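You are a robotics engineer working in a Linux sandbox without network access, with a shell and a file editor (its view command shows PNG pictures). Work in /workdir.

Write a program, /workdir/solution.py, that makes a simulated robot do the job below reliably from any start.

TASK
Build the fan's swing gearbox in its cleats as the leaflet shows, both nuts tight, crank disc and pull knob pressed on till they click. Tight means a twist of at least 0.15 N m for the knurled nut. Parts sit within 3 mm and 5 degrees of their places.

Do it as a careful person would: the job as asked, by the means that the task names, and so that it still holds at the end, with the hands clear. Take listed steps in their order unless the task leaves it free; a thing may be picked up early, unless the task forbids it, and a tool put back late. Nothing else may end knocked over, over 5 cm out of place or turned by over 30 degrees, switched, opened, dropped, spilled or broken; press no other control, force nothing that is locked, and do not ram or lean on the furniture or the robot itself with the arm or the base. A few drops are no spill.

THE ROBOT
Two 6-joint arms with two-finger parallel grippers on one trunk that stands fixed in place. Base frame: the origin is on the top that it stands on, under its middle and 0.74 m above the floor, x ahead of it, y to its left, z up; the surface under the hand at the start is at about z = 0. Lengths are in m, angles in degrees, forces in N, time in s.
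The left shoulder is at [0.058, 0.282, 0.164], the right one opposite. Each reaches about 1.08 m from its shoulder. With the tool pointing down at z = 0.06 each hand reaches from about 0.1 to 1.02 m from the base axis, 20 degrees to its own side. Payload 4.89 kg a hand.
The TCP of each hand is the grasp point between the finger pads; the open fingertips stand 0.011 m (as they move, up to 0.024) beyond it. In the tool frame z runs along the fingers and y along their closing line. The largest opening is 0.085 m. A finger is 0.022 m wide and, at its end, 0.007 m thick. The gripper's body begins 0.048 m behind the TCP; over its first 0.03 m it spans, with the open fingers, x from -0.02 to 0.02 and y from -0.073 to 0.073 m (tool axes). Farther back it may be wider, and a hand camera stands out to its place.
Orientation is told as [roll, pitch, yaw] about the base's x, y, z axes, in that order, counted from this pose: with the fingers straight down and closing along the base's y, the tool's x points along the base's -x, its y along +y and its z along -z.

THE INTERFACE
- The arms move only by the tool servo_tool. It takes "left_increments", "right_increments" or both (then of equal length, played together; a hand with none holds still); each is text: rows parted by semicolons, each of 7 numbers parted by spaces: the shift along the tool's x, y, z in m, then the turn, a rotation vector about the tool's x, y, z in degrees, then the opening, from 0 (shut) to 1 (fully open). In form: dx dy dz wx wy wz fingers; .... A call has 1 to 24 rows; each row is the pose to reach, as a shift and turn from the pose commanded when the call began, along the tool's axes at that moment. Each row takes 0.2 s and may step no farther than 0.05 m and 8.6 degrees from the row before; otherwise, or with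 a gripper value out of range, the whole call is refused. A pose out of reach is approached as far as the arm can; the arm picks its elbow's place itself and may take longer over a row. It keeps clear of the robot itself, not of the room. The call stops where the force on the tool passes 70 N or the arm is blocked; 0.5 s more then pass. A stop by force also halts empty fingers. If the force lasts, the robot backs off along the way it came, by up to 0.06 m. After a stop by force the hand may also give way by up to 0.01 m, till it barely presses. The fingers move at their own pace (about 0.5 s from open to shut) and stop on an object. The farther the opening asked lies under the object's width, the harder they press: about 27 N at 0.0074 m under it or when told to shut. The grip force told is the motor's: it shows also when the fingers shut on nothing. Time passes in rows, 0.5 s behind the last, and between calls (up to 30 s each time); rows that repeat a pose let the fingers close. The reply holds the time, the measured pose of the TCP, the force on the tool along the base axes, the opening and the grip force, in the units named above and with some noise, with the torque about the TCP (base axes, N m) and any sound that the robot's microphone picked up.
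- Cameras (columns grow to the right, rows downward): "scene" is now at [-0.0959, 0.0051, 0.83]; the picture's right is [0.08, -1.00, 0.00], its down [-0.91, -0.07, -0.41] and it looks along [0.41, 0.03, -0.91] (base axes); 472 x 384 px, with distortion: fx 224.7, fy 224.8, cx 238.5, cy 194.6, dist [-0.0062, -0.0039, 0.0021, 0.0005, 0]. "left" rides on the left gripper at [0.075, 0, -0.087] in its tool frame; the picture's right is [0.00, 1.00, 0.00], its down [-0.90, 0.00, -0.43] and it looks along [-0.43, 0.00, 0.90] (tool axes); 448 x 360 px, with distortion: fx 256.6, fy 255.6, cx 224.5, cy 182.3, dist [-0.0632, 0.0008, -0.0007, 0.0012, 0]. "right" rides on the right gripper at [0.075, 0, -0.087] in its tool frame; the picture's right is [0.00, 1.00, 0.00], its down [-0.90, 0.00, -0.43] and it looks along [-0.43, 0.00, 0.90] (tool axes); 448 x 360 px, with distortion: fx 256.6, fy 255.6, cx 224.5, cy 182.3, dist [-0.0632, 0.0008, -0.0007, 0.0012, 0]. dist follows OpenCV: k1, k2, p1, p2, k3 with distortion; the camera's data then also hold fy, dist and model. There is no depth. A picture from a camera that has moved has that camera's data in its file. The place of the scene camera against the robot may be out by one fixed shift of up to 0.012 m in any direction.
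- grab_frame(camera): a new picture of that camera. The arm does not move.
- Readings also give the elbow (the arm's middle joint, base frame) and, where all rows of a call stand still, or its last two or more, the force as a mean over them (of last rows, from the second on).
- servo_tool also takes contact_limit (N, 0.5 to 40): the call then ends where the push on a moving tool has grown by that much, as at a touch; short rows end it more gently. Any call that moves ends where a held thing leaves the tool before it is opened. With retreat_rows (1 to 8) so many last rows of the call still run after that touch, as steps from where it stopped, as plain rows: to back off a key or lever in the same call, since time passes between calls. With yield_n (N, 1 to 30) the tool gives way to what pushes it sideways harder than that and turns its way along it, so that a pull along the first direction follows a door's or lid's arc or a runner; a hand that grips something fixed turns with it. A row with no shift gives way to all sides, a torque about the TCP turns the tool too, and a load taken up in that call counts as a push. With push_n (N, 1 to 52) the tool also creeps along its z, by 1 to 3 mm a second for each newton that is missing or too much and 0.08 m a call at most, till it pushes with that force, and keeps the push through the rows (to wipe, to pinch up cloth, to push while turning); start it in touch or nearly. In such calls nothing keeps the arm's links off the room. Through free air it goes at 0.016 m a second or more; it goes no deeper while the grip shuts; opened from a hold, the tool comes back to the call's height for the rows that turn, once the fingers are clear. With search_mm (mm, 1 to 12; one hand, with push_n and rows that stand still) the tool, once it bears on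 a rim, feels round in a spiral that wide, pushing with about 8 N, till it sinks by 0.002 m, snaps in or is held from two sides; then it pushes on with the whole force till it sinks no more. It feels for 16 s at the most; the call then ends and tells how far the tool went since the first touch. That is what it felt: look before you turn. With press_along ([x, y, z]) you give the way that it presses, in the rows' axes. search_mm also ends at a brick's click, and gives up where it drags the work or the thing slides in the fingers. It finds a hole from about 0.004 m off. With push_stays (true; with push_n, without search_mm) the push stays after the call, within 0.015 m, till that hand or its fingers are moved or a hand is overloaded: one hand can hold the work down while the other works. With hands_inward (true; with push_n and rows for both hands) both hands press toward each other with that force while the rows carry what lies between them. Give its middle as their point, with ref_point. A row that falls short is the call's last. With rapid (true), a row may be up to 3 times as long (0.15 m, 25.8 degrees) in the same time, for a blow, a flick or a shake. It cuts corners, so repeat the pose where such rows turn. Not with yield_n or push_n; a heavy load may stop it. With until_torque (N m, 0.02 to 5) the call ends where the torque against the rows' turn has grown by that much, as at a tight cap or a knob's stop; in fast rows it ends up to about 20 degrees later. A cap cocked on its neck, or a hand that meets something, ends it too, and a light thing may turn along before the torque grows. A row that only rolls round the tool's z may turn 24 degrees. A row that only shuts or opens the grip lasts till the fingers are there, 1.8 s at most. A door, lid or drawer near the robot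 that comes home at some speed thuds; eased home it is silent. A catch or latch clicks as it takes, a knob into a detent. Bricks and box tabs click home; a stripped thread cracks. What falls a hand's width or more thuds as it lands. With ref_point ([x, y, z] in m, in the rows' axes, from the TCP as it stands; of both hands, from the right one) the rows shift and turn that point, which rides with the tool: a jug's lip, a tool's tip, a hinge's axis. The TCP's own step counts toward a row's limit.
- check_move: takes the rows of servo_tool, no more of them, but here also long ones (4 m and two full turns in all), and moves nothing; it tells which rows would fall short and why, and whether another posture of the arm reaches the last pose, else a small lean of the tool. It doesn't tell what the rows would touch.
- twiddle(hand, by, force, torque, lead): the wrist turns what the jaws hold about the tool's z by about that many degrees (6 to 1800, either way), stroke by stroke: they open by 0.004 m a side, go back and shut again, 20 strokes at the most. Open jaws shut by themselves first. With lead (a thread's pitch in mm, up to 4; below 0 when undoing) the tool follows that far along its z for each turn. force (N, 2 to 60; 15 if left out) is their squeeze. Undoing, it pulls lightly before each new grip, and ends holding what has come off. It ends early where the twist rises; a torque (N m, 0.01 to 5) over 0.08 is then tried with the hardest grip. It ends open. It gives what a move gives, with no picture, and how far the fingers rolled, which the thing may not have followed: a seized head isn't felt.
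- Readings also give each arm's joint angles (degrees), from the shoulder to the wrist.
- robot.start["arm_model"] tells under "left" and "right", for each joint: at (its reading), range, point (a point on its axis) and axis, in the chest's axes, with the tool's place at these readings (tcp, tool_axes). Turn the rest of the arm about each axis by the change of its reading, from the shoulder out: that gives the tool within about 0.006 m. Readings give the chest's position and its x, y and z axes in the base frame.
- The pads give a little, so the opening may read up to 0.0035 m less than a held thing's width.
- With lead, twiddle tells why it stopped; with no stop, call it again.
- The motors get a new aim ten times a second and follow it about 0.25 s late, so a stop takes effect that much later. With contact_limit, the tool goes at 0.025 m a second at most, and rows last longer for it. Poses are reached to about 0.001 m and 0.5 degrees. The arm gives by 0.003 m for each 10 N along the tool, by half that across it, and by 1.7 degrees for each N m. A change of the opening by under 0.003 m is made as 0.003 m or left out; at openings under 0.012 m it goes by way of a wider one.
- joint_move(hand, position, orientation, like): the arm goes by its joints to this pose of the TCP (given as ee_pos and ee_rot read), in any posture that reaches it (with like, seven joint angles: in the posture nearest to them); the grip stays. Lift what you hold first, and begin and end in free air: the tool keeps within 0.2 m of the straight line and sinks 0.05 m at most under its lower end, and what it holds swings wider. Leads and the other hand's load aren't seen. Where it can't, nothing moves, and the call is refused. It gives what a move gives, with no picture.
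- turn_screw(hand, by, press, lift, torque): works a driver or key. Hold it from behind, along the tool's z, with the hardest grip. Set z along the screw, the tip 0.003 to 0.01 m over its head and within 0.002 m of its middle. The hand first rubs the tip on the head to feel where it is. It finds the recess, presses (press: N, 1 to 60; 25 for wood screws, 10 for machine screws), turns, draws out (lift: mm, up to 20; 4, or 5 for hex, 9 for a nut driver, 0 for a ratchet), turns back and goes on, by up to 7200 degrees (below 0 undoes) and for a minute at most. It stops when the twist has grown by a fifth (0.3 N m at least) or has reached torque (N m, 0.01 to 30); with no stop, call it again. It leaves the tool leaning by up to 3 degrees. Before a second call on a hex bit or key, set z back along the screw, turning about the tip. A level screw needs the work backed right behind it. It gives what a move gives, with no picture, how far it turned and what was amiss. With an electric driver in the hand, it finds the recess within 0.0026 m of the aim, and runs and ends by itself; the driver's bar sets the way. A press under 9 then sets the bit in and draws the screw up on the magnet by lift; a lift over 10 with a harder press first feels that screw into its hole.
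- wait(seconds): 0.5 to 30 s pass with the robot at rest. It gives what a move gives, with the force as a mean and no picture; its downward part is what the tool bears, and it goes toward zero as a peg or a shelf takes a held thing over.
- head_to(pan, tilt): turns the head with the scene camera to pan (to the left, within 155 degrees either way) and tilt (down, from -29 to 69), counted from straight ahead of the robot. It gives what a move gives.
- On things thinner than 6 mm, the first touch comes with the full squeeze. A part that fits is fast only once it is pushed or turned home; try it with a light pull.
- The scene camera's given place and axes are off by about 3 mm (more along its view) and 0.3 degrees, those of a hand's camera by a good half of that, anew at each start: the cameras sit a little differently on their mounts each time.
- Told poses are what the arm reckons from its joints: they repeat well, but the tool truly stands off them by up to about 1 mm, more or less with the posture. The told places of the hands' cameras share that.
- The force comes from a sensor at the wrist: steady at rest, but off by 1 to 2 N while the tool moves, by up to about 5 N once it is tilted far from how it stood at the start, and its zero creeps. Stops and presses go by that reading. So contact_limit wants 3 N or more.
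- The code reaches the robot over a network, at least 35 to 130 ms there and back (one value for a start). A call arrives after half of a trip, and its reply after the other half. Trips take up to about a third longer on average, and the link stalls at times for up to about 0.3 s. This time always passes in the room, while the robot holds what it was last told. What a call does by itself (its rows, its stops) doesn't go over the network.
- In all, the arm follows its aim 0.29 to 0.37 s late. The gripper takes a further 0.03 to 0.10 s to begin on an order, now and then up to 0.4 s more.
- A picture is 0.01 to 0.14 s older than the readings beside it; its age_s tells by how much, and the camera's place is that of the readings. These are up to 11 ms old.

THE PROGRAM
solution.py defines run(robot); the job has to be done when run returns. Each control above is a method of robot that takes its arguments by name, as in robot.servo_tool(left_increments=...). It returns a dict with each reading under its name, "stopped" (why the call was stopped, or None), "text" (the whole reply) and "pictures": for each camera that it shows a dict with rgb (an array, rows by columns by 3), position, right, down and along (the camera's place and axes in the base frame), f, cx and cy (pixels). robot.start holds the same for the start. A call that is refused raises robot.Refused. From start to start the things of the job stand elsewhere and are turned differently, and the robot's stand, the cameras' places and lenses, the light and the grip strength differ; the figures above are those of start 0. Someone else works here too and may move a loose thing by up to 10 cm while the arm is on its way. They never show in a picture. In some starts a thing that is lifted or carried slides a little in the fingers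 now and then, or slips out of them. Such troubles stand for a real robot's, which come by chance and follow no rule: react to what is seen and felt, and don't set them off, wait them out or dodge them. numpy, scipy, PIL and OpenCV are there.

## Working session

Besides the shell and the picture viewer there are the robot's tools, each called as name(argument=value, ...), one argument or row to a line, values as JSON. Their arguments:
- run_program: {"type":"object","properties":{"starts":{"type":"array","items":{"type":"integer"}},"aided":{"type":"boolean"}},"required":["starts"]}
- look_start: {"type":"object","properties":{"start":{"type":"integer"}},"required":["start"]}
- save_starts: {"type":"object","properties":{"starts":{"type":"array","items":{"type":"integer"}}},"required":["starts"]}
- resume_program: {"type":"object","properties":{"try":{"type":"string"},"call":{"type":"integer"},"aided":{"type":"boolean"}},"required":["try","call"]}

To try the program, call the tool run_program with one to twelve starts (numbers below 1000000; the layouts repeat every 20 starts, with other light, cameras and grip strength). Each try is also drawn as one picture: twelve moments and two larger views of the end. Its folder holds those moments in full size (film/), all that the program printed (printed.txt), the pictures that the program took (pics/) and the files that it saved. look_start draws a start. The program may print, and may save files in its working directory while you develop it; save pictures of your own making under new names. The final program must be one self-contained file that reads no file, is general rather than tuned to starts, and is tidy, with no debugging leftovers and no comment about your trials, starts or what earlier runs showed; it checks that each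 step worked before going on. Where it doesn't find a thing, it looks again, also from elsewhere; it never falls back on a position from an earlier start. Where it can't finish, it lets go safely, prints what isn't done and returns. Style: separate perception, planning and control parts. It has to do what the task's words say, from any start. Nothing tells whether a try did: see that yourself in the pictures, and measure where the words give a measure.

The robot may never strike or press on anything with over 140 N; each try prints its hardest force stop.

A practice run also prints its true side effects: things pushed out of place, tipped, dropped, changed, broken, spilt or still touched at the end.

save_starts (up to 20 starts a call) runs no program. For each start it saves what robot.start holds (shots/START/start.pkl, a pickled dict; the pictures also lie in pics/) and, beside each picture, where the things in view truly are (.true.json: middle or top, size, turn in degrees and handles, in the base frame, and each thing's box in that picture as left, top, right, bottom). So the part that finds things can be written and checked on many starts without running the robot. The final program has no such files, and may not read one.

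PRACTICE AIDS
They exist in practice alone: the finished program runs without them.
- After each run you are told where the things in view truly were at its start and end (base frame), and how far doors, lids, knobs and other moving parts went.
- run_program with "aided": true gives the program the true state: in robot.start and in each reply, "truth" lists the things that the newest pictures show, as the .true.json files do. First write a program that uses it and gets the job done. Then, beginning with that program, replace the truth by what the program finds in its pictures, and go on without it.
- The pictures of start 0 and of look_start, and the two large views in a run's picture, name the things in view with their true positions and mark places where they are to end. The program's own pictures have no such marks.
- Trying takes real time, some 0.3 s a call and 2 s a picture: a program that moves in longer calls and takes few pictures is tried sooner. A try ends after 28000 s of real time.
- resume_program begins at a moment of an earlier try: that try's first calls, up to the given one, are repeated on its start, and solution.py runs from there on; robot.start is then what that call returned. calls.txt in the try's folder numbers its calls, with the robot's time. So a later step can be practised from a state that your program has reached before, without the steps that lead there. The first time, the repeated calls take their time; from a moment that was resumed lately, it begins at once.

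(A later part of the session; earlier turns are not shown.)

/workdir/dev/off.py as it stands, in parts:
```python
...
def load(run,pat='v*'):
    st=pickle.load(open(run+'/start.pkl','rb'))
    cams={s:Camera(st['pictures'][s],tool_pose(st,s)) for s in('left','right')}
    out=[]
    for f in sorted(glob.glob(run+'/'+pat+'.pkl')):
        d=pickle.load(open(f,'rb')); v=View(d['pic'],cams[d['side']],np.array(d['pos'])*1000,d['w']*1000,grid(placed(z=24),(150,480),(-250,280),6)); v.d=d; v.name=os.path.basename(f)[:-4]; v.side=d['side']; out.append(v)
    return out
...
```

run_program(
  starts=[1,17,2,5,7,8,9,10,12,13,14,15],
  aided=true,
)

```text
start 1: the program ran to its end; ended at 1270 s after 1145 calls; force stops 0; side effects: none; picture: runs/022_start1/film.png
truly, at the start (base frame, m): worm shaft middle [0.227, 0.185, 0.039], turned -90.0 degrees; bearing block middle [0.207, 0.25, 0.03], turned -90.0 degrees; bearing block middle [0.262, 0.25, 0.03], turned -90.0 degrees; large crank gear middle [0.322, 0.19, 0.047], turned -90.0 degrees; pinion spindle middle [0.327, 0.26, 0.05], turned -90.0 degrees; clutch ring middle [0.287, 0.32, 0.028], turned -90.0 degrees; gearbox cover middle [0.317, -0.085, 0.039], turned -90.0 degrees; knurled nut middle [0.207, -0.185, 0.031], turned -90.0 degrees; knurled nut middle [0.267, -0.185, 0.031], turned -90.0 degrees; crank disc middle [0.217, -0.06, 0.035], turned -90.0 degrees; pull knob middle [0.217, -0.12, 0.04], turned -90.0 degrees; leaflet middle [0.601, 0.048, 0.133], turned -91.0 degrees; blue job board middle [0.327, 0.065, 0.02], turned -90.0 degrees; gear case middle [0.242, 0.065, 0.05], turned -90.0 degrees
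truly, at the end (base frame, m): worm shaft middle [0.242, 0.097, 0.044], turned -90.0 degrees; bearing block middle [0.223, 0.096, 0.053], turned -90.0 degrees; bearing block middle [0.261, 0.096, 0.053], turned -90.0 degrees; large crank gear middle [0.243, 0.047, 0.053], turned -90.0 degrees; pinion spindle middle [0.242, 0.075, 0.055], turned -90.0 degrees; worm wheel middle [0.242, 0.075, 0.047], turned -90.0 degrees; clutch ring middle [0.242, 0.075, 0.058], turned -90.0 degrees; gearbox cover middle [0.242, 0.064, 0.051], turned -90.0 degrees; knurled nut middle [0.242, 0.12, 0.072], turned -124.0 degrees; knurled nut middle [0.243, 0.01, 0.072], turned -129.0 degrees; crank disc middle [0.243, 0.047, 0.077], turned -91.0 degrees; pull knob middle [0.242, 0.075, 0.086], turned -90.0 degrees; blue work shorts middle [0.49, -0.447, 0.004], its own corners (two of the hem, then the upper outer ends) [[0.254, -0.263, 0.002], [0.253, -0.274, 0.008], [0.731, -0.392, 0.007], [0.731, -0.388, -0.002]], the middle of its top edge [0.73, -0.587, 0.0], 53% lying open; leaflet middle [0.601, 0.048, 0.133], turned -91.0 degrees; blue job board middle [0.327, 0.065, 0.02], turned -90.0 degrees; gear case middle [0.242, 0.065, 0.05], turned -90.0 degrees
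The gearbox is built.
 real 1568 cpu 58

start 17: the program ran to its end; ended at 1164 s after 951 calls; force stops 0; side effects: none; picture: runs/022_start17/film.png
truly, at the start (base frame, m): worm shaft middle [0.227, 0.085, 0.039], turned -90.0 degrees; bearing block middle [0.207, 0.15, 0.03], turned -90.0 degrees; bearing block middle [0.262, 0.15, 0.03], turned -90.0 degrees; large crank gear middle [0.322, 0.09, 0.047], turned -90.0 degrees; pinion spindle middle [0.327, 0.16, 0.05], turned -90.0 degrees; worm wheel middle [0.217, 0.22, 0.032], turned -90.0 degrees; clutch ring middle [0.287, 0.22, 0.028], turned -90.0 degrees; gearbox cover middle [0.317, -0.185, 0.039], turned -90.0 degrees; knurled nut middle [0.207, -0.285, 0.031], turned -90.0 degrees; knurled nut middle [0.267, -0.285, 0.031], turned -90.0 degrees; crank disc middle [0.217, -0.16, 0.035], turned -90.0 degrees; pull knob middle [0.217, -0.22, 0.04], turned -90.0 degrees; leaflet middle [0.597, -0.035, 0.133], turned -90.0 degrees; blue work shorts middle [0.49, -0.547, 0.004], its own corners (two of the hem, then the upper outer ends) [[0.254, -0.363, 0.002], [0.253, -0.374, 0.008], [0.731, -0.492, 0.007], [0.731, -0.488, -0.002]], the middle of its top edge [0.73, -0.687, 0.0], 53% lying open
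truly, at the end (base frame, m): worm shaft middle [0.243, -0.004, 0.044], turned -90.0 degrees; bearing block middle [0.223, -0.004, 0.053], turned -90.0 degrees; bearing block middle [0.261, -0.004, 0.053], turned -90.0 degrees; large crank gear middle [0.242, -0.053, 0.053], turned -89.0 degrees; pinion spindle middle [0.242, -0.025, 0.055], turned -90.0 degrees; worm wheel middle [0.242, -0.025, 0.047], turned -90.0 degrees; clutch ring middle [0.242, -0.025, 0.058], turned -97.0 degrees; gearbox cover middle [0.242, -0.035, 0.051], turned -90.0 degrees; knurled nut middle [0.243, 0.02, 0.072], turned -120.0 degrees; knurled nut middle [0.242, -0.09, 0.072], turned -120.0 degrees; crank disc middle [0.242, -0.053, 0.077], turned -90.0 degrees; pull knob middle [0.242, -0.025, 0.086], turned -90.0 degrees; blue work shorts middle [0.49, -0.547, 0.004], its own corners (two of the hem, then the upper outer ends) [[0.254, -0.363, 0.002], [0.253, -0.374, 0.008], [0.731, -0.492, 0.007], [0.731, -0.488, -0.002]], the middle of its top edge [0.73, -0.687, 0.0], 53% lying open; leaflet middle [0.597, -0.035, 0.133], turned -90.0 degrees; blue job board middle [0.327, -0.035, 0.02], turned -90.0 degrees; gear case middle [0.242, -0.035, 0.05], turned -90.0 degrees
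The gearbox is built.
 real 1459 cpu 57

start 2: the program ran to its end; ended at 343 s after 273 calls; force stops 0; side effects: none; picture: runs/022_start2/film.png
truly, at the start (base frame, m): worm shaft middle [0.227, 0.135, 0.039], turned -90.0 degrees; bearing block middle [0.207, 0.2, 0.03], turned -90.0 degrees; bearing block middle [0.262, 0.2, 0.03], turned -90.0 degrees; large crank gear middle [0.322, 0.14, 0.047], turned -90.0 degrees; pinion spindle middle [0.327, 0.21, 0.05], turned -90.0 degrees; worm wheel middle [0.217, 0.27, 0.032], turned -90.0 degrees; clutch ring middle [0.287, 0.27, 0.028], turned -90.0 degrees; gearbox cover middle [0.317, -0.135, 0.039], turned -90.0 degrees; knurled nut middle [0.207, -0.235, 0.031], turned -90.0 degrees; knurled nut middle [0.267, -0.235, 0.031], turned -90.0 degrees; crank disc middle [0.217, -0.11, 0.035], turned -90.0 degrees; pull knob middle [0.217, -0.17, 0.04], turned -90.0 degrees; leaflet middle [0.602, 0.016, 0.133], turned -90.0 degrees; blue job board middle [0.327, 0.015, 0.02], turned -90.0 degrees; gear case middle [0.242, 0.015, 0.05], turned -90.0 degrees
truly, at the end (base frame, m): worm shaft middle [0.226, 0.142, 0.043], turned 105.0 degrees; bearing block middle [0.207, 0.2, 0.03], turned -90.0 degrees; bearing block middle [0.344, 0.076, 0.03], turned -90.0 degrees; large crank gear middle [0.322, 0.14, 0.047], turned -90.0 degrees; pinion spindle middle [0.327, 0.21, 0.05], turned -90.0 degrees; worm wheel middle [0.217, 0.27, 0.032], turned -90.0 degrees; clutch ring middle [0.287, 0.27, 0.028], turned -90.0 degrees; gearbox cover middle [0.317, -0.135, 0.039], turned -90.0 degrees; knurled nut middle [0.207, -0.235, 0.031], turned -90.0 degrees; knurled nut middle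 [0.267, -0.235, 0.031], turned -90.0 degrees; crank disc middle [0.217, -0.11, 0.035], turned -90.0 degrees; pull knob middle [0.217, -0.17, 0.04], turned -90.0 degrees; blue work shorts middle [0.49, -0.497, 0.004], its own corners (two of the hem, then the upper outer ends) [[0.254, -0.313, 0.002], [0.253, -0.324, 0.008], [0.731, -0.442, 0.007], [0.731, -0.438, -0.002]], the middle of its top edge [0.73, -0.637, 0.0], 53% lying open; leaflet middle [0.602, 0.016, 0.133], turned -90.0 degrees; blue job board middle [0.327, 0.015, 0.02], turned -90.0 degrees; gear case middle [0.242, 0.015, 0.05], turned -90.0 degrees
Stopped: the worm shaft was not found.
Not done: worm shaft, bearing block, bearing block, large crank gear, pinion spindle, worm wheel, clutch ring, cover, knurled nut, knurled nut, crank disc, pull knob.
 real 405 cpu 52

start 5: the program ran to its end; ended at 2050 s after 2174 calls; force stops 0; side effects: none; picture: runs/022_start5/film.png
truly, at the start (base frame, m): worm shaft middle [0.177, 0.135, 0.039], turned -90.0 degrees; bearing block middle [0.157, 0.2, 0.03], turned -90.0 degrees; bearing block middle [0.212, 0.2, 0.03], turned -90.0 degrees; large crank gear middle [0.272, 0.14, 0.047], turned -90.0 degrees; pinion spindle middle [0.277, 0.21, 0.05], turned -90.0 degrees; clutch ring middle [0.237, 0.27, 0.028], turned -90.0 degrees; gearbox cover middle [0.267, -0.135, 0.039], turned -90.0 degrees; knurled nut middle [0.157, -0.235, 0.031], turned -90.0 degrees; knurled nut middle [0.217, -0.235, 0.031], turned -90.0 degrees; crank disc middle [0.167, -0.11, 0.035], turned -90.0 degrees; pull knob middle [0.167, -0.17, 0.04], turned -90.0 degrees; leaflet middle [0.547, 0.015, 0.133], turned -90.0 degrees; blue job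 board middle [0.277, 0.015, 0.02], turned -90.0 degrees
truly, at the end (base frame, m): worm shaft middle [0.192, 0.046, 0.044], turned -90.0 degrees; bearing block middle [0.174, 0.046, 0.053], turned -90.0 degrees; bearing block middle [0.212, 0.046, 0.053], turned -90.0 degrees; large crank gear middle [0.193, -0.003, 0.053], turned -90.0 degrees; pinion spindle middle [0.193, 0.025, 0.055], turned -90.0 degrees; worm wheel middle [0.192, 0.025, 0.047], turned -89.0 degrees; clutch ring middle [0.192, 0.025, 0.058], turned -89.0 degrees; gearbox cover middle [0.193, 0.015, 0.051], turned -90.0 degrees; knurled nut middle [0.193, 0.07, 0.072], turned -119.0 degrees; knurled nut middle [0.193, -0.04, 0.072], turned -125.0 degrees; crank disc middle [0.193, -0.003, 0.077], turned -90.0 degrees; pull knob middle [0.193, 0.025, 0.086], turned -140.0 degrees; blue work shorts middle [0.44, -0.496, 0.004], its own corners (two of the hem, then the upper outer ends) [[0.204, -0.313, 0.002], [0.203, -0.324, 0.008], [0.681, -0.442, 0.007], [0.681, -0.438, -0.002]], the middle of its top edge [0.681, -0.637, 0.0], 53% lying open; leaflet middle [0.575, 0.015, 0.133], turned -91.0 degrees; blue job board middle [0.277, 0.015, 0.02], turned -90.0 degrees
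The gearbox is built.
 real 2257 cpu 140

start 7: the program ran to its end; ended at 1870 s after 1520 calls; force stops 0; side effects: none; picture: runs/022_start7/film.png
truly, at the start (base frame, m): worm shaft middle [0.227, 0.085, 0.039], turned -90.0 degrees; bearing block middle [0.207, 0.15, 0.03], turned -90.0 degrees; bearing block middle [0.262, 0.15, 0.03], turned -90.0 degrees; large crank gear middle [0.322, 0.09, 0.047], turned -90.0 degrees; pinion spindle middle [0.327, 0.16, 0.05], turned -90.0 degrees; worm wheel middle [0.217, 0.22, 0.032], turned -90.0 degrees; clutch ring middle [0.287, 0.22, 0.028], turned -90.0 degrees; gearbox cover middle [0.317, -0.185, 0.039], turned -90.0 degrees; knurled nut middle [0.207, -0.285, 0.031], turned -90.0 degrees; knurled nut middle [0.267, -0.285, 0.031], turned -90.0 degrees; crank disc middle [0.217, -0.16, 0.035], turned -90.0 degrees; pull knob middle [0.217, -0.22, 0.04], turned -90.0 degrees; leaflet middle [0.597, -0.035, 0.133], turned -90.0 degrees; blue job board middle [0.327, -0.035, 0.02], turned -90.0 degrees
truly, at the end (base frame, m): worm shaft middle [0.242, -0.003, 0.044], turned -89.0 degrees; bearing block middle [0.223, -0.003, 0.053], turned -90.0 degrees; bearing block middle [0.261, -0.003, 0.053], turned -90.0 degrees; large crank gear middle [0.243, -0.053, 0.053], turned -89.0 degrees; pinion spindle middle [0.242, -0.025, 0.055], turned -89.0 degrees; worm wheel middle [0.242, -0.025, 0.047], turned -89.0 degrees; clutch ring middle [0.242, -0.025, 0.058], turned -93.0 degrees; gearbox cover middle [0.243, -0.034, 0.051], turned -89.0 degrees; knurled nut middle [0.242, 0.02, 0.072], turned -125.0 degrees; knurled nut middle [0.243, -0.09, 0.072], turned -82.0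 degrees; crank disc middle [0.243, -0.053, 0.077], turned -90.0 degrees; pull knob middle [0.242, -0.025, 0.086], turned -91.0 degrees; blue work shorts middle [0.49, -0.547, 0.004], its own corners (two of the hem, then the upper outer ends) [[0.254, -0.363, 0.002], [0.253, -0.374, 0.008], [0.731, -0.492, 0.007], [0.731, -0.488, -0.002]], the middle of its top edge [0.73, -0.687, 0.0], 53% lying open; leaflet middle [0.597, -0.035, 0.133], turned -90.0 degrees; blue job board middle [0.327, -0.035, 0.02], turned -90.0 degrees; gear case middle [0.242, -0.035, 0.05], turned -90.0 degrees
The gearbox is built.
 real 1994 cpu 120

start 8: the program ran to its end; ended at 829 s after 714 calls; force stops 0; side effects: none; picture: runs/022_start8/film.png
truly, at the start (base frame, m): worm shaft middle [0.227, 0.085, 0.039], turned -90.0 degrees; bearing block middle [0.207, 0.15, 0.03], turned -90.0 degrees; bearing block middle [0.262, 0.15, 0.03], turned -90.0 degrees; large crank gear middle [0.322, 0.09, 0.047], turned -90.0 degrees; pinion spindle middle [0.327, 0.16, 0.05], turned -90.0 degrees; worm wheel middle [0.217, 0.22, 0.032], turned -90.0 degrees; clutch ring middle [0.287, 0.22, 0.028], turned -90.0 degrees; gearbox cover middle [0.317, -0.185, 0.039], turned -90.0 degrees; knurled nut middle [0.207, -0.285, 0.031], turned -90.0 degrees; knurled nut middle [0.267, -0.285, 0.031], turned -90.0 degrees; crank disc middle [0.217, -0.16, 0.035], turned -90.0 degrees; pull knob middle [0.217, -0.22, 0.04], turned -90.0 degrees; leaflet middle [0.597, -0.035, 0.133], turned -90.0 degrees; blue job board middle [0.327, -0.035, 0.02], turned -90.0 degrees; gear case middle [0.242, -0.035, 0.05], turned -90.0 degrees
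truly, at the end (base frame, m): worm shaft middle [0.242, -0.004, 0.044], turned -90.0 degrees; large crank gear middle [0.242, -0.053, 0.053], turned -90.0 degrees; pinion spindle middle [0.242, -0.025, 0.055], turned -90.0 degrees; gearbox cover middle [0.242, -0.035, 0.051], turned -90.0 degrees; knurled nut middle [0.207, -0.285, 0.031], turned -90.0 degrees; knurled nut middle [0.324, -0.112, 0.036], turned 90.0 degrees; crank disc middle [0.217, -0.16, 0.035], turned -90.0 degrees; pull knob middle [0.217, -0.22, 0.04], turned -90.0 degrees; blue work shorts middle [0.49, -0.547, 0.004], its own corners (two of the hem, then the upper outer ends) [[0.254, -0.363, 0.002], [0.253, -0.374, 0.008], [0.731, -0.492, 0.007], [0.731, -0.488, -0.002]], the middle of its top edge [0.73, -0.687, 0.0], 53% lying open; leaflet middle [0.597, -0.035, 0.133], turned -90.0 degrees; blue job board middle [0.327, -0.035, 0.02], turned -90.0 degrees; gear case middle [0.242, -0.035, 0.05], turned -90.0 degrees
Stopped: the knurled nut cannot be taken where it lies.
Not done: knurled nut, knurled nut, crank disc, pull knob.
 real 940 cpu 74

start 9: the program ran to its end; ended at 1435 s after 1129 calls; force stops 0; side effects: gear leaflet on the floor; picture: runs/022_start9/film.png
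truly, at the start (base frame, m): worm shaft middle [0.227, 0.085, 0.039], turned -90.0 degrees; bearing block middle [0.207, 0.15, 0.03], turned -90.0 degrees; bearing block middle [0.262, 0.15, 0.03], turned -90.0 degrees; large crank gear middle [0.322, 0.09, 0.047], turned -90.0 degrees; pinion spindle middle [0.327, 0.16, 0.05], turned -90.0 degrees; worm wheel middle [0.217, 0.22, 0.032], turned -90.0 degrees; clutch ring middle [0.287, 0.22, 0.028], turned -90.0 degrees; gearbox cover middle [0.317, -0.185, 0.039], turned -90.0 degrees; knurled nut middle [0.207, -0.285, 0.031], turned -90.0 degrees; knurled nut middle [0.267, -0.285, 0.031], turned -90.0 degrees; crank disc middle [0.217, -0.16, 0.035], turned -90.0 degrees; pull knob middle [0.217, -0.22, 0.04], turned -90.0 degrees; leaflet middle [0.597, -0.035, 0.133], turned -90.0 degrees; blue job board middle [0.327, -0.035, 0.02], turned -90.0 degrees; gear case middle [0.242, -0.035, 0.05], turned -90.0 degrees
truly, at the end (base frame, m): worm shaft middle [0.243, -0.003, 0.044], turned -90.0 degrees; bearing block middle [0.224, -0.003, 0.053], turned -90.0 degrees; bearing block middle [0.261, -0.003, 0.053], turned -90.0 degrees; large crank gear middle [0.242, -0.053, 0.053], turned -90.0 degrees; pinion spindle middle [0.243, -0.024, 0.055], turned -88.0 degrees; worm wheel middle [0.243, -0.024, 0.047], turned -90.0 degrees; clutch ring middle [0.243, -0.024, 0.058], turned -90.0 degrees; gearbox cover middle [0.243, -0.035, 0.051], turned -90.0 degrees; knurled nut middle [0.243, 0.02, 0.072], turned -119.0 degrees; knurled nut middle [0.243, -0.09, 0.072], turned -119.0 degrees; crank disc middle [0.242, -0.053, 0.077], turned -90.0 degrees; pull knob middle [0.243, -0.024, 0.086], turned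 -82.0 degrees; blue work shorts middle [0.49, -0.547, 0.004], its own corners (two of the hem, then the upper outer ends) [[0.254, -0.363, 0.002], [0.253, -0.374, 0.008], [0.731, -0.492, 0.007], [0.731, -0.488, -0.002]], the middle of its top edge [0.73, -0.687, 0.0], 53% lying open; blue job board middle [0.327, -0.035, 0.02], turned -90.0 degrees; gear case middle [0.243, -0.035, 0.05], turned -90.0 degrees
The gearbox is built.
 real 1689 cpu 72

start 10: the program ran to its end; ended at 1282 s after 1081 calls; force stops 0; side effects: none; picture: runs/022_start10/film.png
truly, at the start (base frame, m): worm shaft middle [0.227, 0.085, 0.039], turned -90.0 degrees; bearing block middle [0.207, 0.15, 0.03], turned -90.0 degrees; bearing block middle [0.262, 0.15, 0.03], turned -90.0 degrees; large crank gear middle [0.322, 0.09, 0.047], turned -90.0 degrees; pinion spindle middle [0.327, 0.16, 0.05], turned -90.0 degrees; worm wheel middle [0.217, 0.22, 0.032], turned -90.0 degrees; clutch ring middle [0.287, 0.22, 0.028], turned -90.0 degrees; gearbox cover middle [0.317, -0.185, 0.039], turned -90.0 degrees; knurled nut middle [0.207, -0.285, 0.031], turned -90.0 degrees; knurled nut middle [0.267, -0.285, 0.031], turned -90.0 degrees; crank disc middle [0.217, -0.16, 0.035], turned -90.0 degrees; pull knob middle [0.217, -0.22, 0.04], turned -90.0 degrees; leaflet middle [0.597, -0.035, 0.133], turned -90.0 degrees; blue job board middle [0.327, -0.035, 0.02], turned -90.0 degrees; gear case middle [0.242, -0.035, 0.05], turned -90.0 degrees
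truly, at the end (base frame, m): worm shaft middle [0.241, -0.004, 0.044], turned -90.0 degrees; bearing block middle [0.223, -0.004, 0.053], turned -90.0 degrees; bearing block middle [0.261, -0.004, 0.053], turned -90.0 degrees; large crank gear middle [0.243, -0.053, 0.053], turned -89.0 degrees; pinion spindle middle [0.242, -0.025, 0.055], turned -89.0 degrees; worm wheel middle [0.242, -0.025, 0.047], turned -89.0 degrees; clutch ring middle [0.242, -0.025, 0.058], turned -89.0 degrees; gearbox cover middle [0.243, -0.036, 0.051], turned -90.0 degrees; knurled nut middle [0.242, 0.02, 0.072], turned -125.0 degrees; knurled nut middle [0.243, -0.09, 0.072], turned -121.0 degrees; crank disc middle [0.243, -0.053, 0.077], turned -90.0 degrees; pull knob middle [0.242, -0.025, 0.086], turned -90.0 degrees; blue work shorts middle [0.49, -0.547, 0.004], its own corners (two of the hem, then the upper outer ends) [[0.254, -0.363, 0.002], [0.253, -0.374, 0.008], [0.731, -0.492, 0.007], [0.731, -0.488, -0.002]], the middle of its top edge [0.73, -0.687, 0.0], 53% lying open; leaflet middle [0.597, -0.035, 0.133], turned -90.0 degrees; blue job board middle [0.327, -0.035, 0.02], turned -90.0 degrees; gear case middle [0.242, -0.035, 0.05], turned -90.0 degrees
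The gearbox is built.
 real 1601 cpu 73

start 12: the program ran to its end; ended at 1310 s after 1045 calls; force stops 0; side effects: none; picture: runs/022_start12/film.png
truly, at the start (base frame, m): worm shaft middle [0.227, 0.085, 0.039], turned -90.0 degrees; bearing block middle [0.207, 0.15, 0.03], turned -90.0 degrees; bearing block middle [0.262, 0.15, 0.03], turned -90.0 degrees; large crank gear middle [0.322, 0.09, 0.047], turned -90.0 degrees; pinion spindle middle [0.327, 0.16, 0.05], turned -90.0 degrees; worm wheel middle [0.217, 0.22, 0.032], turned -90.0 degrees; clutch ring middle [0.287, 0.22, 0.028], turned -90.0 degrees; gearbox cover middle [0.317, -0.185, 0.039], turned -90.0 degrees; knurled nut middle [0.207, -0.285, 0.031], turned -90.0 degrees; knurled nut middle [0.267, -0.285, 0.031], turned -90.0 degrees; crank disc middle [0.217, -0.16, 0.035], turned -90.0 degrees; pull knob middle [0.217, -0.22, 0.04], turned -90.0 degrees; leaflet middle [0.597, -0.035, 0.133], turned -90.0 degrees; blue job board middle [0.327, -0.035, 0.02], turned -90.0 degrees; blue work shorts middle [0.49, -0.547, 0.004], its own corners (two of the hem, then the upper outer ends) [[0.254, -0.363, 0.002], [0.253, -0.374, 0.008], [0.731, -0.492, 0.007], [0.731, -0.488, -0.002]], the middle of its top edge [0.73, -0.687, 0.0], 53% lying open
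truly, at the end (base frame, m): worm shaft middle [0.241, -0.003, 0.044], turned -89.0 degrees; bearing block middle [0.222, -0.004, 0.053], turned -89.0 degrees; bearing block middle [0.26, -0.003, 0.053], turned -89.0 degrees; large crank gear middle [0.242, -0.053, 0.053], turned -89.0 degrees; pinion spindle middle [0.242, -0.025, 0.055], turned -89.0 degrees; worm wheel middle [0.242, -0.025, 0.047], turned -89.0 degrees; clutch ring middle [0.242, -0.025, 0.058], turned -89.0 degrees; gearbox cover middle [0.242, -0.035, 0.051], turned -89.0 degrees; knurled nut middle [0.242, 0.02, 0.072], turned -125.0 degrees; knurled nut middle [0.242, -0.09, 0.072], turned -122.0 degrees; crank disc middle [0.242, -0.053, 0.077], turned -90.0 degrees; pull knob middle [0.242, -0.025, 0.086], turned -90.0 degrees; blue work shorts middle [0.49, -0.547, 0.004], its own corners (two of the hem, then the upper outer ends) [[0.254, -0.363, 0.002], [0.253, -0.374, 0.008], [0.731, -0.492, 0.007], [0.731, -0.488, -0.002]], the middle of its top edge [0.73, -0.687, 0.0], 53% lying open; leaflet middle [0.606, -0.035, 0.133], turned -90.0 degrees; blue job board middle [0.327, -0.035, 0.02], turned -90.0 degrees; gear case middle [0.242, -0.035, 0.05], turned -90.0 degrees
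The gearbox is built.
 real 1606 cpu 69

start 13: the program ran to its end; ended at 1392 s after 1134 calls; force stops 0; side effects: none; picture: runs/022_start13/film.png
truly, at the start (base frame, m): worm shaft middle [0.227, 0.085, 0.039], turned -90.0 degrees; bearing block middle [0.207, 0.15, 0.03], turned -90.0 degrees; bearing block middle [0.262, 0.15, 0.03], turned -90.0 degrees; large crank gear middle [0.322, 0.09, 0.047], turned -90.0 degrees; pinion spindle middle [0.327, 0.16, 0.05], turned -90.0 degrees; worm wheel middle [0.217, 0.22, 0.032], turned -90.0 degrees; clutch ring middle [0.287, 0.22, 0.028], turned -90.0 degrees; gearbox cover middle [0.317, -0.185, 0.039], turned -90.0 degrees; knurled nut middle [0.207, -0.285, 0.031], turned -90.0 degrees; knurled nut middle [0.267, -0.285, 0.031], turned -90.0 degrees; crank disc middle [0.217, -0.16, 0.035], turned -90.0 degrees; pull knob middle [0.217, -0.22, 0.04], turned -90.0 degrees; leaflet middle [0.597, -0.035, 0.133], turned -90.0 degrees; blue job board middle [0.327, -0.035, 0.02], turned -90.0 degrees; gear case middle [0.242, -0.035, 0.05], turned -90.0 degrees
truly, at the end (base frame, m): worm shaft middle [0.242, -0.003, 0.044], turned -90.0 degrees; bearing block middle [0.223, -0.003, 0.053], turned -90.0 degrees; bearing block middle [0.261, -0.003, 0.053], turned -90.0 degrees; large crank gear middle [0.242, -0.053, 0.053], turned -89.0 degrees; pinion spindle middle [0.242, -0.024, 0.055], turned -99.0 degrees; worm wheel middle [0.242, -0.024, 0.047], turned -78.0 degrees; clutch ring middle [0.242, -0.024, 0.058], turned -90.0 degrees; gearbox cover middle [0.243, -0.034, 0.051], turned -90.0 degrees; knurled nut middle [0.242, 0.02, 0.072], turned -125.0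 degrees; knurled nut middle [0.243, -0.09, 0.072], turned -124.0 degrees; crank disc middle [0.242, -0.053, 0.077], turned -91.0 degrees; pull knob middle [0.242, -0.024, 0.086], turned -88.0 degrees; blue work shorts middle [0.49, -0.547, 0.004], its own corners (two of the hem, then the upper outer ends) [[0.254, -0.363, 0.002], [0.253, -0.374, 0.008], [0.731, -0.492, 0.007], [0.731, -0.488, -0.002]], the middle of its top edge [0.73, -0.687, 0.0], 53% lying open; leaflet middle [0.619, -0.039, 0.133], turned -86.0 degrees; blue job board middle [0.327, -0.035, 0.02], turned -90.0 degrees; gear case middle [0.242, -0.035, 0.05], turned -90.0 degrees
The gearbox is built.
 real 1680 cpu 70

start 14: the program ran to its end; ended at 1348 s after 1069 calls; force stops 0; side effects: none; picture: runs/022_start14/film.png
truly, at the start (base frame, m): worm shaft middle [0.227, 0.085, 0.039], turned -90.0 degrees; bearing block middle [0.207, 0.15, 0.03], turned -90.0 degrees; bearing block middle [0.262, 0.15, 0.03], turned -90.0 degrees; large crank gear middle [0.322, 0.09, 0.047], turned -90.0 degrees; pinion spindle middle [0.327, 0.16, 0.05], turned -90.0 degrees; worm wheel middle [0.217, 0.22, 0.032], turned -90.0 degrees; clutch ring middle [0.287, 0.22, 0.028], turned -90.0 degrees; gearbox cover middle [0.317, -0.185, 0.039], turned -90.0 degrees; knurled nut middle [0.207, -0.285, 0.031], turned -90.0 degrees; knurled nut middle [0.267, -0.285, 0.031], turned -90.0 degrees; crank disc middle [0.217, -0.16, 0.035], turned -90.0 degrees; pull knob middle [0.217, -0.22, 0.04], turned -90.0 degrees; leaflet middle [0.597, -0.035, 0.133], turned -90.0 degrees
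truly, at the end (base frame, m): worm shaft middle [0.243, -0.003, 0.044], turned -90.0 degrees; bearing block middle [0.223, -0.003, 0.053], turned -90.0 degrees; bearing block middle [0.261, -0.003, 0.053], turned -90.0 degrees; large crank gear middle [0.243, -0.052, 0.053], turned -89.0 degrees; pinion spindle middle [0.242, -0.025, 0.055], turned -90.0 degrees; worm wheel middle [0.242, -0.025, 0.047], turned -90.0 degrees; clutch ring middle [0.242, -0.025, 0.058], turned -90.0 degrees; gearbox cover middle [0.243, -0.035, 0.051], turned -90.0 degrees; knurled nut middle [0.242, 0.02, 0.072], turned -135.0 degrees; knurled nut middle [0.243, -0.09, 0.072], turned -125.0 degrees; crank disc middle [0.243, -0.053, 0.077], turned -90.0 degrees; pull knob middle [0.242, -0.025, 0.086], turned -90.0 degrees; blue work shorts middle [0.49, -0.547, 0.004], its own corners (two of the hem, then the upper outer ends) [[0.254, -0.363, 0.002], [0.253, -0.374, 0.008], [0.731, -0.492, 0.007], [0.731, -0.488, -0.002]], the middle of its top edge [0.73, -0.687, 0.0], 53% lying open; leaflet middle [0.653, -0.046, 0.133], turned -79.0 degrees; blue job board middle [0.327, -0.035, 0.02], turned -90.0 degrees; gear case middle [0.242, -0.035, 0.05], turned -90.0 degrees
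The gearbox is built.
 real 1680 cpu 68

start 15: the program ran to its end; ended at 1529 s after 1453 calls; force stops 0; side effects: none; picture: runs/022_start15/film.png
truly, at the start (base frame, m): worm shaft middle [0.227, 0.085, 0.039], turned -90.0 degrees; bearing block middle [0.207, 0.15, 0.03], turned -90.0 degrees; bearing block middle [0.262, 0.15, 0.03], turned -90.0 degrees; large crank gear middle [0.322, 0.09, 0.047], turned -90.0 degrees; pinion spindle middle [0.327, 0.16, 0.05], turned -90.0 degrees; worm wheel middle [0.217, 0.22, 0.032], turned -90.0 degrees; clutch ring middle [0.287, 0.22, 0.028], turned -90.0 degrees; gearbox cover middle [0.317, -0.185, 0.039], turned -90.0 degrees; knurled nut middle [0.207, -0.285, 0.031], turned -90.0 degrees; knurled nut middle [0.267, -0.285, 0.031], turned -90.0 degrees; crank disc middle [0.217, -0.16, 0.035], turned -90.0 degrees; pull knob middle [0.217, -0.22, 0.04], turned -90.0 degrees; leaflet middle [0.597, -0.035, 0.133], turned -90.0 degrees; blue job board middle [0.327, -0.035, 0.02], turned -90.0 degrees
truly, at the end (base frame, m): worm shaft middle [0.242, -0.003, 0.044], turned -90.0 degrees; bearing block middle [0.223, -0.003, 0.053], turned -90.0 degrees; bearing block middle [0.261, -0.003, 0.053], turned -91.0 degrees; large crank gear middle [0.242, -0.052, 0.053], turned -90.0 degrees; pinion spindle middle [0.242, -0.024, 0.055], turned -91.0 degrees; worm wheel middle [0.242, -0.025, 0.047], turned -91.0 degrees; clutch ring middle [0.242, -0.025, 0.058], turned -91.0 degrees; gearbox cover middle [0.242, -0.034, 0.051], turned -90.0 degrees; knurled nut middle [0.243, 0.02, 0.072], turned -121.0 degrees; knurled nut middle [0.242, -0.09, 0.072], turned -118.0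 degrees; crank disc middle [0.242, -0.052, 0.077], turned -90.0 degrees; pull knob middle [0.242, -0.024, 0.086], turned -90.0 degrees; blue work shorts middle [0.49, -0.547, 0.004], its own corners (two of the hem, then the upper outer ends) [[0.254, -0.363, 0.002], [0.253, -0.374, 0.008], [0.731, -0.492, 0.007], [0.731, -0.488, -0.002]], the middle of its top edge [0.73, -0.687, 0.0], 53% lying open; leaflet middle [0.597, -0.035, 0.133], turned -90.0 degrees; blue job board middle [0.327, -0.035, 0.02], turned -90.0 degrees; gear case middle [0.242, -0.035, 0.05], turned -90.0 degrees
The gearbox is built.
 real 1847 cpu 91
```

```bash
cd /workdir; cat > /tmp/l1.py <<'E'
import pickle,glob,sys,re,numpy as np
for s in (5,9,12,13,14):
    run='runs/022_start%d'%s; last=None; lastk=None
    for f in sorted(glob.glob(run+'/v*.pkl')):
        d=pickle.load(open(f,'rb')); T=[t for t in d['truth'] if 'leaflet' in t['name']]
        if T:
            c=(T[0]['centre'],T[0]['yaw'],T[0]['tilt'])
            if c!=last: print(s,lastk,'->',f[-8:-4],c,T[0]['size'],T[0]['foot_top_z'])
            last=c; lastk=f[-8:-4]
st=pickle.load(open('runs/022_start5/start.pkl','rb')); m=st['arm_model']['left']
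print(m.keys() if isinstance(m,dict) else m)
A=np.array(m['tool_axes']); 
for j in m['joints']: print(j['at'],((np.array(j['point'])-m['tcp'])@A.T*1000).round(),(np.array(j['axis'])@A.T).round(2))
print(A)
E
python /tmp/l1.py; for s in 5 9 12 13 14; do echo == $s; grep -E "INJECT|inject|take .*lean -?[1-9]|take .*-> [1-9][0-9]* hold|rearrange" runs/022_start$s/log.txt | cut -c1-130; done
```

```text
5 None -> v000 ([0.547, 0.015, 0.133], -90.0, 0) [0.42, 0.193, 0.265] [0.0, 0.265]
5 v341 -> v342 ([0.575, 0.015, 0.133], -91.0, 0) [0.42, 0.193, 0.265] [0.0, 0.265]
9 None -> v000 ([0.597, -0.035, 0.133], -90.0, 0) [0.42, 0.193, 0.265] [0.0, 0.265]
12 None -> v000 ([0.597, -0.035, 0.133], -90.0, 0) [0.42, 0.193, 0.265] [0.0, 0.265]
12 v044 -> v045 ([0.606, -0.035, 0.133], -90.0, 0) [0.42, 0.193, 0.265] [0.0, 0.265]
13 None -> v000 ([0.597, -0.035, 0.133], -90.0, 0) [0.42, 0.193, 0.265] [0.0, 0.265]
13 v168 -> v169 ([0.619, -0.039, 0.133], -86.0, 0) [0.42, 0.193, 0.265] [0.0, 0.265]
14 None -> v000 ([0.597, -0.035, 0.133], -90.0, 0) [0.42, 0.193, 0.265] [0.0, 0.265]
14 v139 -> v140 ([0.653, -0.046, 0.133], -79.0, 0) [0.42, 0.193, 0.265] [0.0, 0.265]
dict_keys(['at', 'range', 'point', 'axis', 'slides', 'tcp', 'tool_axes'])
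== 5
 196 v034 INJECTED bearing block 0
 314 v061 INJECTED bearing block 0
 428 v088 INJECTED large crank gear 0
 543 v115 INJECTED pinion spindle 0
 683 v142 take True worm wheel yaw -45 -> -45 lean 15 -> 15 hold [-2.   0.  27.1] w 28.8 call 982
 695 v142 rearrange None call 989
 722 v147 INJECTED worm wheel 0
 844 v174 INJECTED clutch ring 0
 968 v201 INJECTED cover 0
1088 v228 INJECTED knurled nut 0
1405 v257 take True knurled nut yaw 30 -> 30 lean 15 -> 15 hold [-2.1  0.  27.6] w 22.8 call 1743
1417 v257 rearrange None call 1750
1445 v262 INJECTED knurled nut 0
1743 v292 INJECTED crank disc 0
1904 v324 INJECTED pull knob 0
1976 v341 take True pull knob yaw 95 -> 45 lean 8 -> 74 hold [-23.1   0.   26.6] w 18.7 call 2117
1989 v341 rearrange None call 2124
== 9
 359 v064 INJECTED pinion spindle 45
 430 v081 take True pinion spindle yaw 1 -> -0 lean 15 -> 80 hold [-36.5  -0.   30. ] w 6.0 call 340
 446 v081 rearrange None call 349
 941 v139 take True knurled nut yaw -0 -> -0 lean 15 -> 15 hold [-2.1  0.  27.6] w 22.8 call 858
 954 v139 rearrange None call 865
1279 v167 INJECTED pull knob 45
1352 v184 take True pull knob yaw 0 -> -0 lean 8 -> 74 hold [-23.1   0.   26.6] w 18.9 call 1068
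1366 v184 rearrange None call 1075
== 12
 255 v044 inject: no way
 255 v044 INJECTED bearing block -60
 829 v117 take True knurled nut yaw -0 -> -0 lean 15 -> 15 hold [-2.1  0.  27.6] w 22.7 call 772
 841 v117 rearrange None call 779
1150 v142 INJECTED crank disc 50
== 13
 429 v080 INJECTED worm wheel 70
 915 v140 take True knurled nut yaw -0 -> -0 lean 15 -> 15 hold [-2.1  0.  27.6] w 22.7 call 863
 927 v140 rearrange None call 870
1242 v168 INJECTED pull knob -50
1319 v185 take True pull knob yaw 1 -> 0 lean 45 -> 37 hold [12.8  0.  40.7] w 18.4 call 1079
1332 v185 rearrange None call 1086
== 14
 468 v084 INJECTED clutch ring 70
 918 v134 take True knurled nut yaw -0 -> -0 lean 15 -> 15 hold [-2.1  0.  27.6] w 23.2 call 841
 930 v134 rearrange None call 848
 962 v139 INJECTED knurled nut -60Traceback (most recent call last):
  File "/tmp/l1.py", line 13, in <module>
    for j in m['joints']: print(j['at'],((np.array(j['point'])-m['tcp'])@A.T*1000).round(),(np.array(j['axis'])@A.T).round(2))
             ~^^^^^^^^^^
KeyError: 'joints'
```

```bash
cd /workdir; python - <<'E'
import pickle,numpy as np
np.set_printoptions(suppress=True)
st=pickle.load(open('runs/022_start5/start.pkl','rb')); m=st['arm_model']['left']
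A=np.array(m['tool_axes']); print(A,m['tcp'])
for a,p,x in zip(m['at'],m['point'],m['axis']): print(a,((np.array(p)-m['tcp'])@A.T*1000).round(),(np.array(x)@A.T).round(2))
E
for s in 2 8; do python dev/odd.py runs/022_start$s | cut -c1-170; done
```

```text
[[-1.     -0.0002 -0.0013]
 [-0.0002  1.      0.0002]
 [ 0.0013  0.0002 -1.    ]] [0.5836, 0.4038, 0.1324]
-13.05 [524.  16. 132.] [ 0. -0.  1.]
2.34 [ 493. -118.  132.] [ 0.23  0.97 -0.  ]
0.0 [ 493. -118.  132.] [0. 0. 0.]
95.04 [ 505.   13. -293.] [ 0.23  0.97 -0.  ]
97.45 [ 126.  101. -242.] [-0.23 -0.97  0.  ]
89.99 [  97.  -23. -242.] [-0.97  0.23  0.  ]
-13.04 [   0.    0. -142.] [ 0.  0. -1.]
== runs/022_start2
 153 v024 INJECTED worm shaft 0
 153 v024 lower False call 107
 157 v024 put_aside None call 110
 165 v027 misfit worm shaft None case [0. 0.] 0.0  TRUE [226, 142] z33 yaw 105 tilt 131
 176 v031 misfit worm shaft None case [-0.1  0.1] 0.0  TRUE [226, 142] z33 yaw 105 tilt 131
 191 v036 discover {'shaft0': [222, 139]} gone []
 202 v039 confirm worm shaft 3 [235.8 146.   24.4] yaw 111.0 tilt 0.0 e0.43 c0.54 b0.75 TRUE [226, 142] z33 yaw 105 tilt 131
 239 v044 rearrange None call 185
 248 v047 confirm worm shaft 3 None
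 265 v052 discover {'spindle4': [328, 209]} gone []
 287 v057 discover {'shaft0': [219, 135]} gone []
 301 v060 confirm worm shaft 3 None
 318 v065 discover {} gone []
 338 v070 discover {} gone []
 343 v070 Stopped: the worm shaft was not found.
Not done: worm shaft, bearing block, bearing block, large crank gear, pinion spindle, worm wheel, clutch ring, cover, knurled nut, knurled nut, crank disc, pull knob.
== runs/022_start8
 368 v074 INJECTED worm wheel 0
 368 v074 lower False call 308
 372 v074 put_aside None call 311
 381 v077 misfit worm wheel None case [0.2 0.2] 0.1  TRUE [223, 158] z24 yaw -90 tilt 0
 392 v081 misfit worm wheel None case [0.2 0.2] 0.1  TRUE [223, 158] z24 yaw -90 tilt 0
 407 v086 discover {'wheel5': [223, 158]} gone []
 484 v101 INJECTED clutch ring 0
 484 v101 lower False call 412
 487 v101 put_aside None call 415
 496 v104 misfit clutch ring None case [0.1 0.1] 0.1  TRUE [279, 157] z24 yaw -90 tilt 0
 507 v108 misfit clutch ring None case [0.1 0.1] 0.1  TRUE [279, 157] z24 yaw -90 tilt 0
 522 v113 discover {'ring6': [279, 156]} gone []
 599 v128 INJECTED cover 0
 599 v128 lower False call 518
 602 v128 put_aside None call 521
 611 v131 misfit cover None case [-0.  0.] 0.1  TRUE [304, -160] z24 yaw -90 tilt 0
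 622 v135 misfit cover None case [-0.  0.] 0.1  TRUE [304, -160] z24 yaw -90 tilt 0
 637 v140 discover {'cover7': [304, -160]} gone []
 719 v155 INJECTED knurled nut 0
 719 v155 lower False call 621
 722 v155 put_aside None call 624
 731 v158 misfit knurled nut None case [0.1 0.2] -0.1  TRUE [261, -274] z24 yaw 90 tilt 180
 742 v162 misfit knurled nut None case [-0.1  0.6] 0.1  TRUE [261, -274] z24 yaw 90 tilt 180
 757 v167 discover {'nut8': [261, -274, 180]} gone []
 800 v172 rearrange None call 690
 829 v178 worm shaft, bearing block, bearing block, large crank gear, pinion spindle, worm wheel, clutch ring, cover, Stopped: the knurled nut cannot be taken where it li
Not done: knurled nut, knurled nut, crank disc, pull knob.
```

View /workdir/runs/022_start9/film.png

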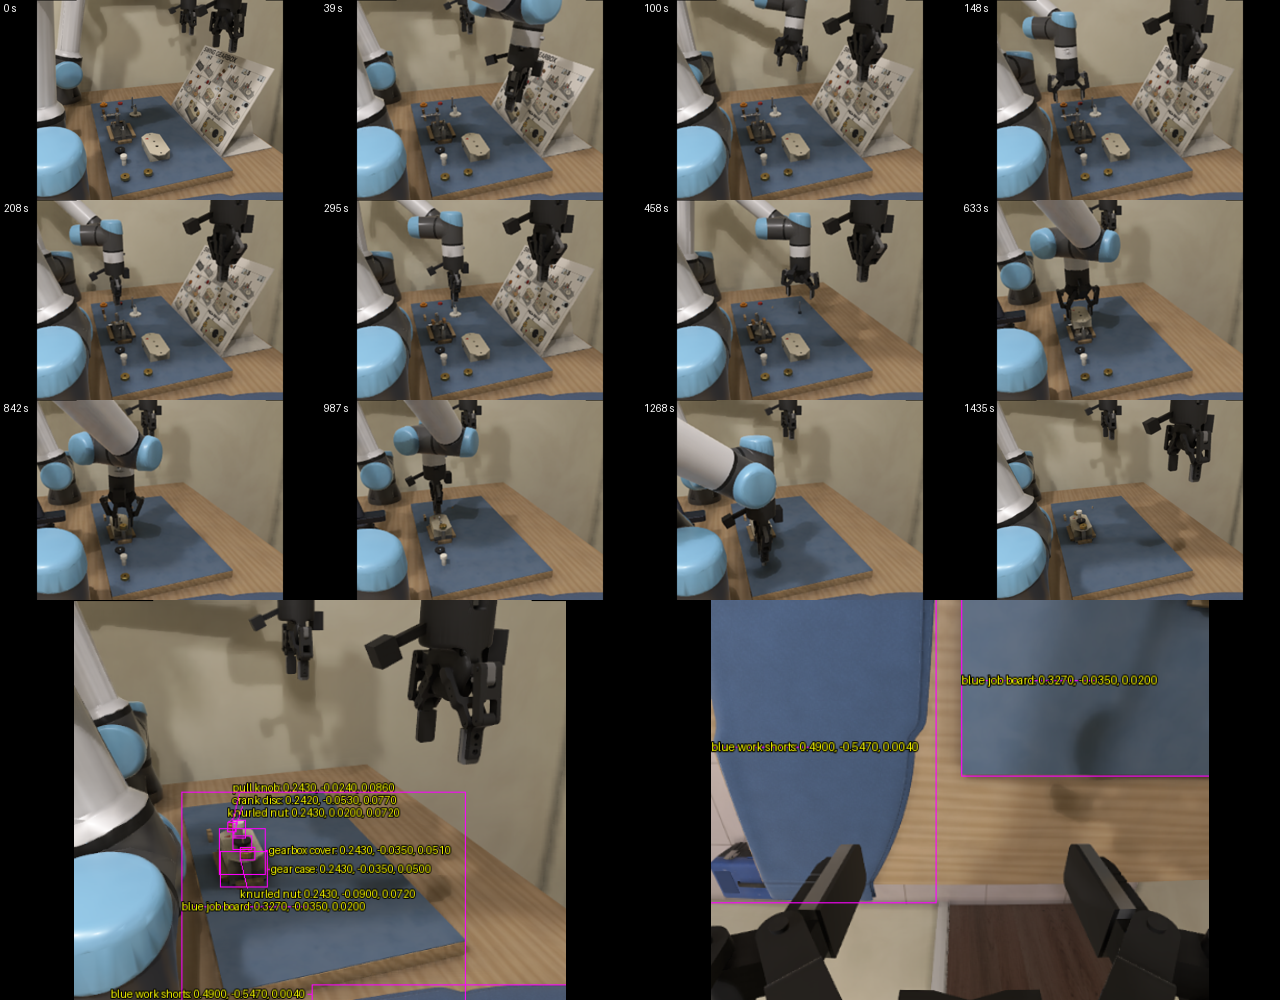

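```bash
cd /workdir; for s in 1 17 13 9 5; do echo == $s; grep -A4 "held thing left" runs/022_start$s/log.txt | grep -E "held thing left|misfit|take" | cut -c1-175 | sed "s/; the commanded pose is now the measured one//; s/>> servo_tool//"; done; for s in 1 17; do python dev/odd.py runs/022_start$s | cut -c1-150 | grep -v -E "misfit.*None|lower False|put_aside|held thing"; done; grep -h -A3 INJECTED runs/022_start{5,7}/log.txt | grep misfit | cut -c1-120
```

```text
== 1
== 17
== 13
== 9
== 5
== runs/022_start1
 276 v044 rearrange None call 212
 537 v079 rearrange None call 792
1241 v152   slid True 0.75 m0.42 est [242.1  74.6  91. ] yaw -0.0 tilt 0.3  TRUE [242, 75] z91 yaw -90 tilt 1
== runs/022_start17
 426 v082 confirm clutch ring 3 None
 426 v082 discover {'ring6': [197, 209]} gone []
 824 v120 rearrange None call 790
 209 v037 misfit bearing block None case [-0.  -0.1] 0.0  TRUE [211, 178] z24 yaw -90 tilt 0
 328 v064 misfit bearing block None case [ 0.2 -0. ] 0.1  TRUE [211, 47] z47 yaw -90 tilt 0
 442 v091 misfit large crank gear None case [ 0.2 -0.1] 0.0  TRUE [258, 116] z24 yaw -90 tilt 0
 556 v118 misfit pinion spindle None case [ 0.2 -0. ] 0.1  TRUE [256, 165] z24 yaw -90 tilt 0
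 735 v150 misfit worm wheel None case [0.2 0. ] 0.0  TRUE [275, 91] z24 yaw -90 tilt 0
 858 v177 misfit clutch ring None case [0.2 0. ] 0.1  TRUE [223, 207] z24 yaw -90 tilt 0
 980 v204 misfit cover None case [0.2 0.3] 0.0  TRUE [253, -110] z24 yaw -90 tilt 0
1101 v231 misfit knurled nut None case [0.4 0.1] 0.1  TRUE [211, -192] z24 yaw -90 tilt 0
1458 v265 misfit knurled nut None case [0.3 0.2] 0.5  TRUE [192, -40] z66 yaw -124 tilt 0
1756 v295 misfit crank disc None case [0.4 0.7] 0.3  TRUE [168, -107] z24 yaw -102 tilt 0
1917 v327 misfit pull knob None case [0.6 0.8] 0.2  TRUE [174, -147] z20 yaw -118 tilt 81
 317 v057 misfit large crank gear None case [-0.2 -0.1] 0.0  TRUE [308, 66] z24 yaw -90 tilt 0
 437 v084 misfit pinion spindle None case [-0.2 -0. ] 0.0  TRUE [305, 114] z24 yaw -89 tilt 0
 555 v111 misfit worm wheel None case [-0.1 -0.2] 0.0  TRUE [223, 159] z24 yaw -90 tilt 0
 679 v138 misfit clutch ring None case [ 0.1 -0.2] 0.0  TRUE [271, 158] z24 yaw -89 tilt 0
 810 v165 misfit cover None case [0.2 0.1] -0.0  TRUE [304, -159] z24 yaw -89 tilt 0
 940 v192 misfit knurled nut None case [ 0.1 -0.3] -0.2  TRUE [261, -241] z24 yaw -90 tilt 0
1358 v234 misfit knurled nut None case [-0.8  0.1] 0.2  TRUE [242, -90] z66 yaw -83 tilt 0
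1653 v264 misfit crank disc None case [-0.6  0.4] 0.7  TRUE [218, -159] z24 yaw -110 tilt 0
1780 v291 misfit pull knob None case [-0.7  0.4] 0.6  TRUE [222, -171] z24 yaw -90 tilt 0
```

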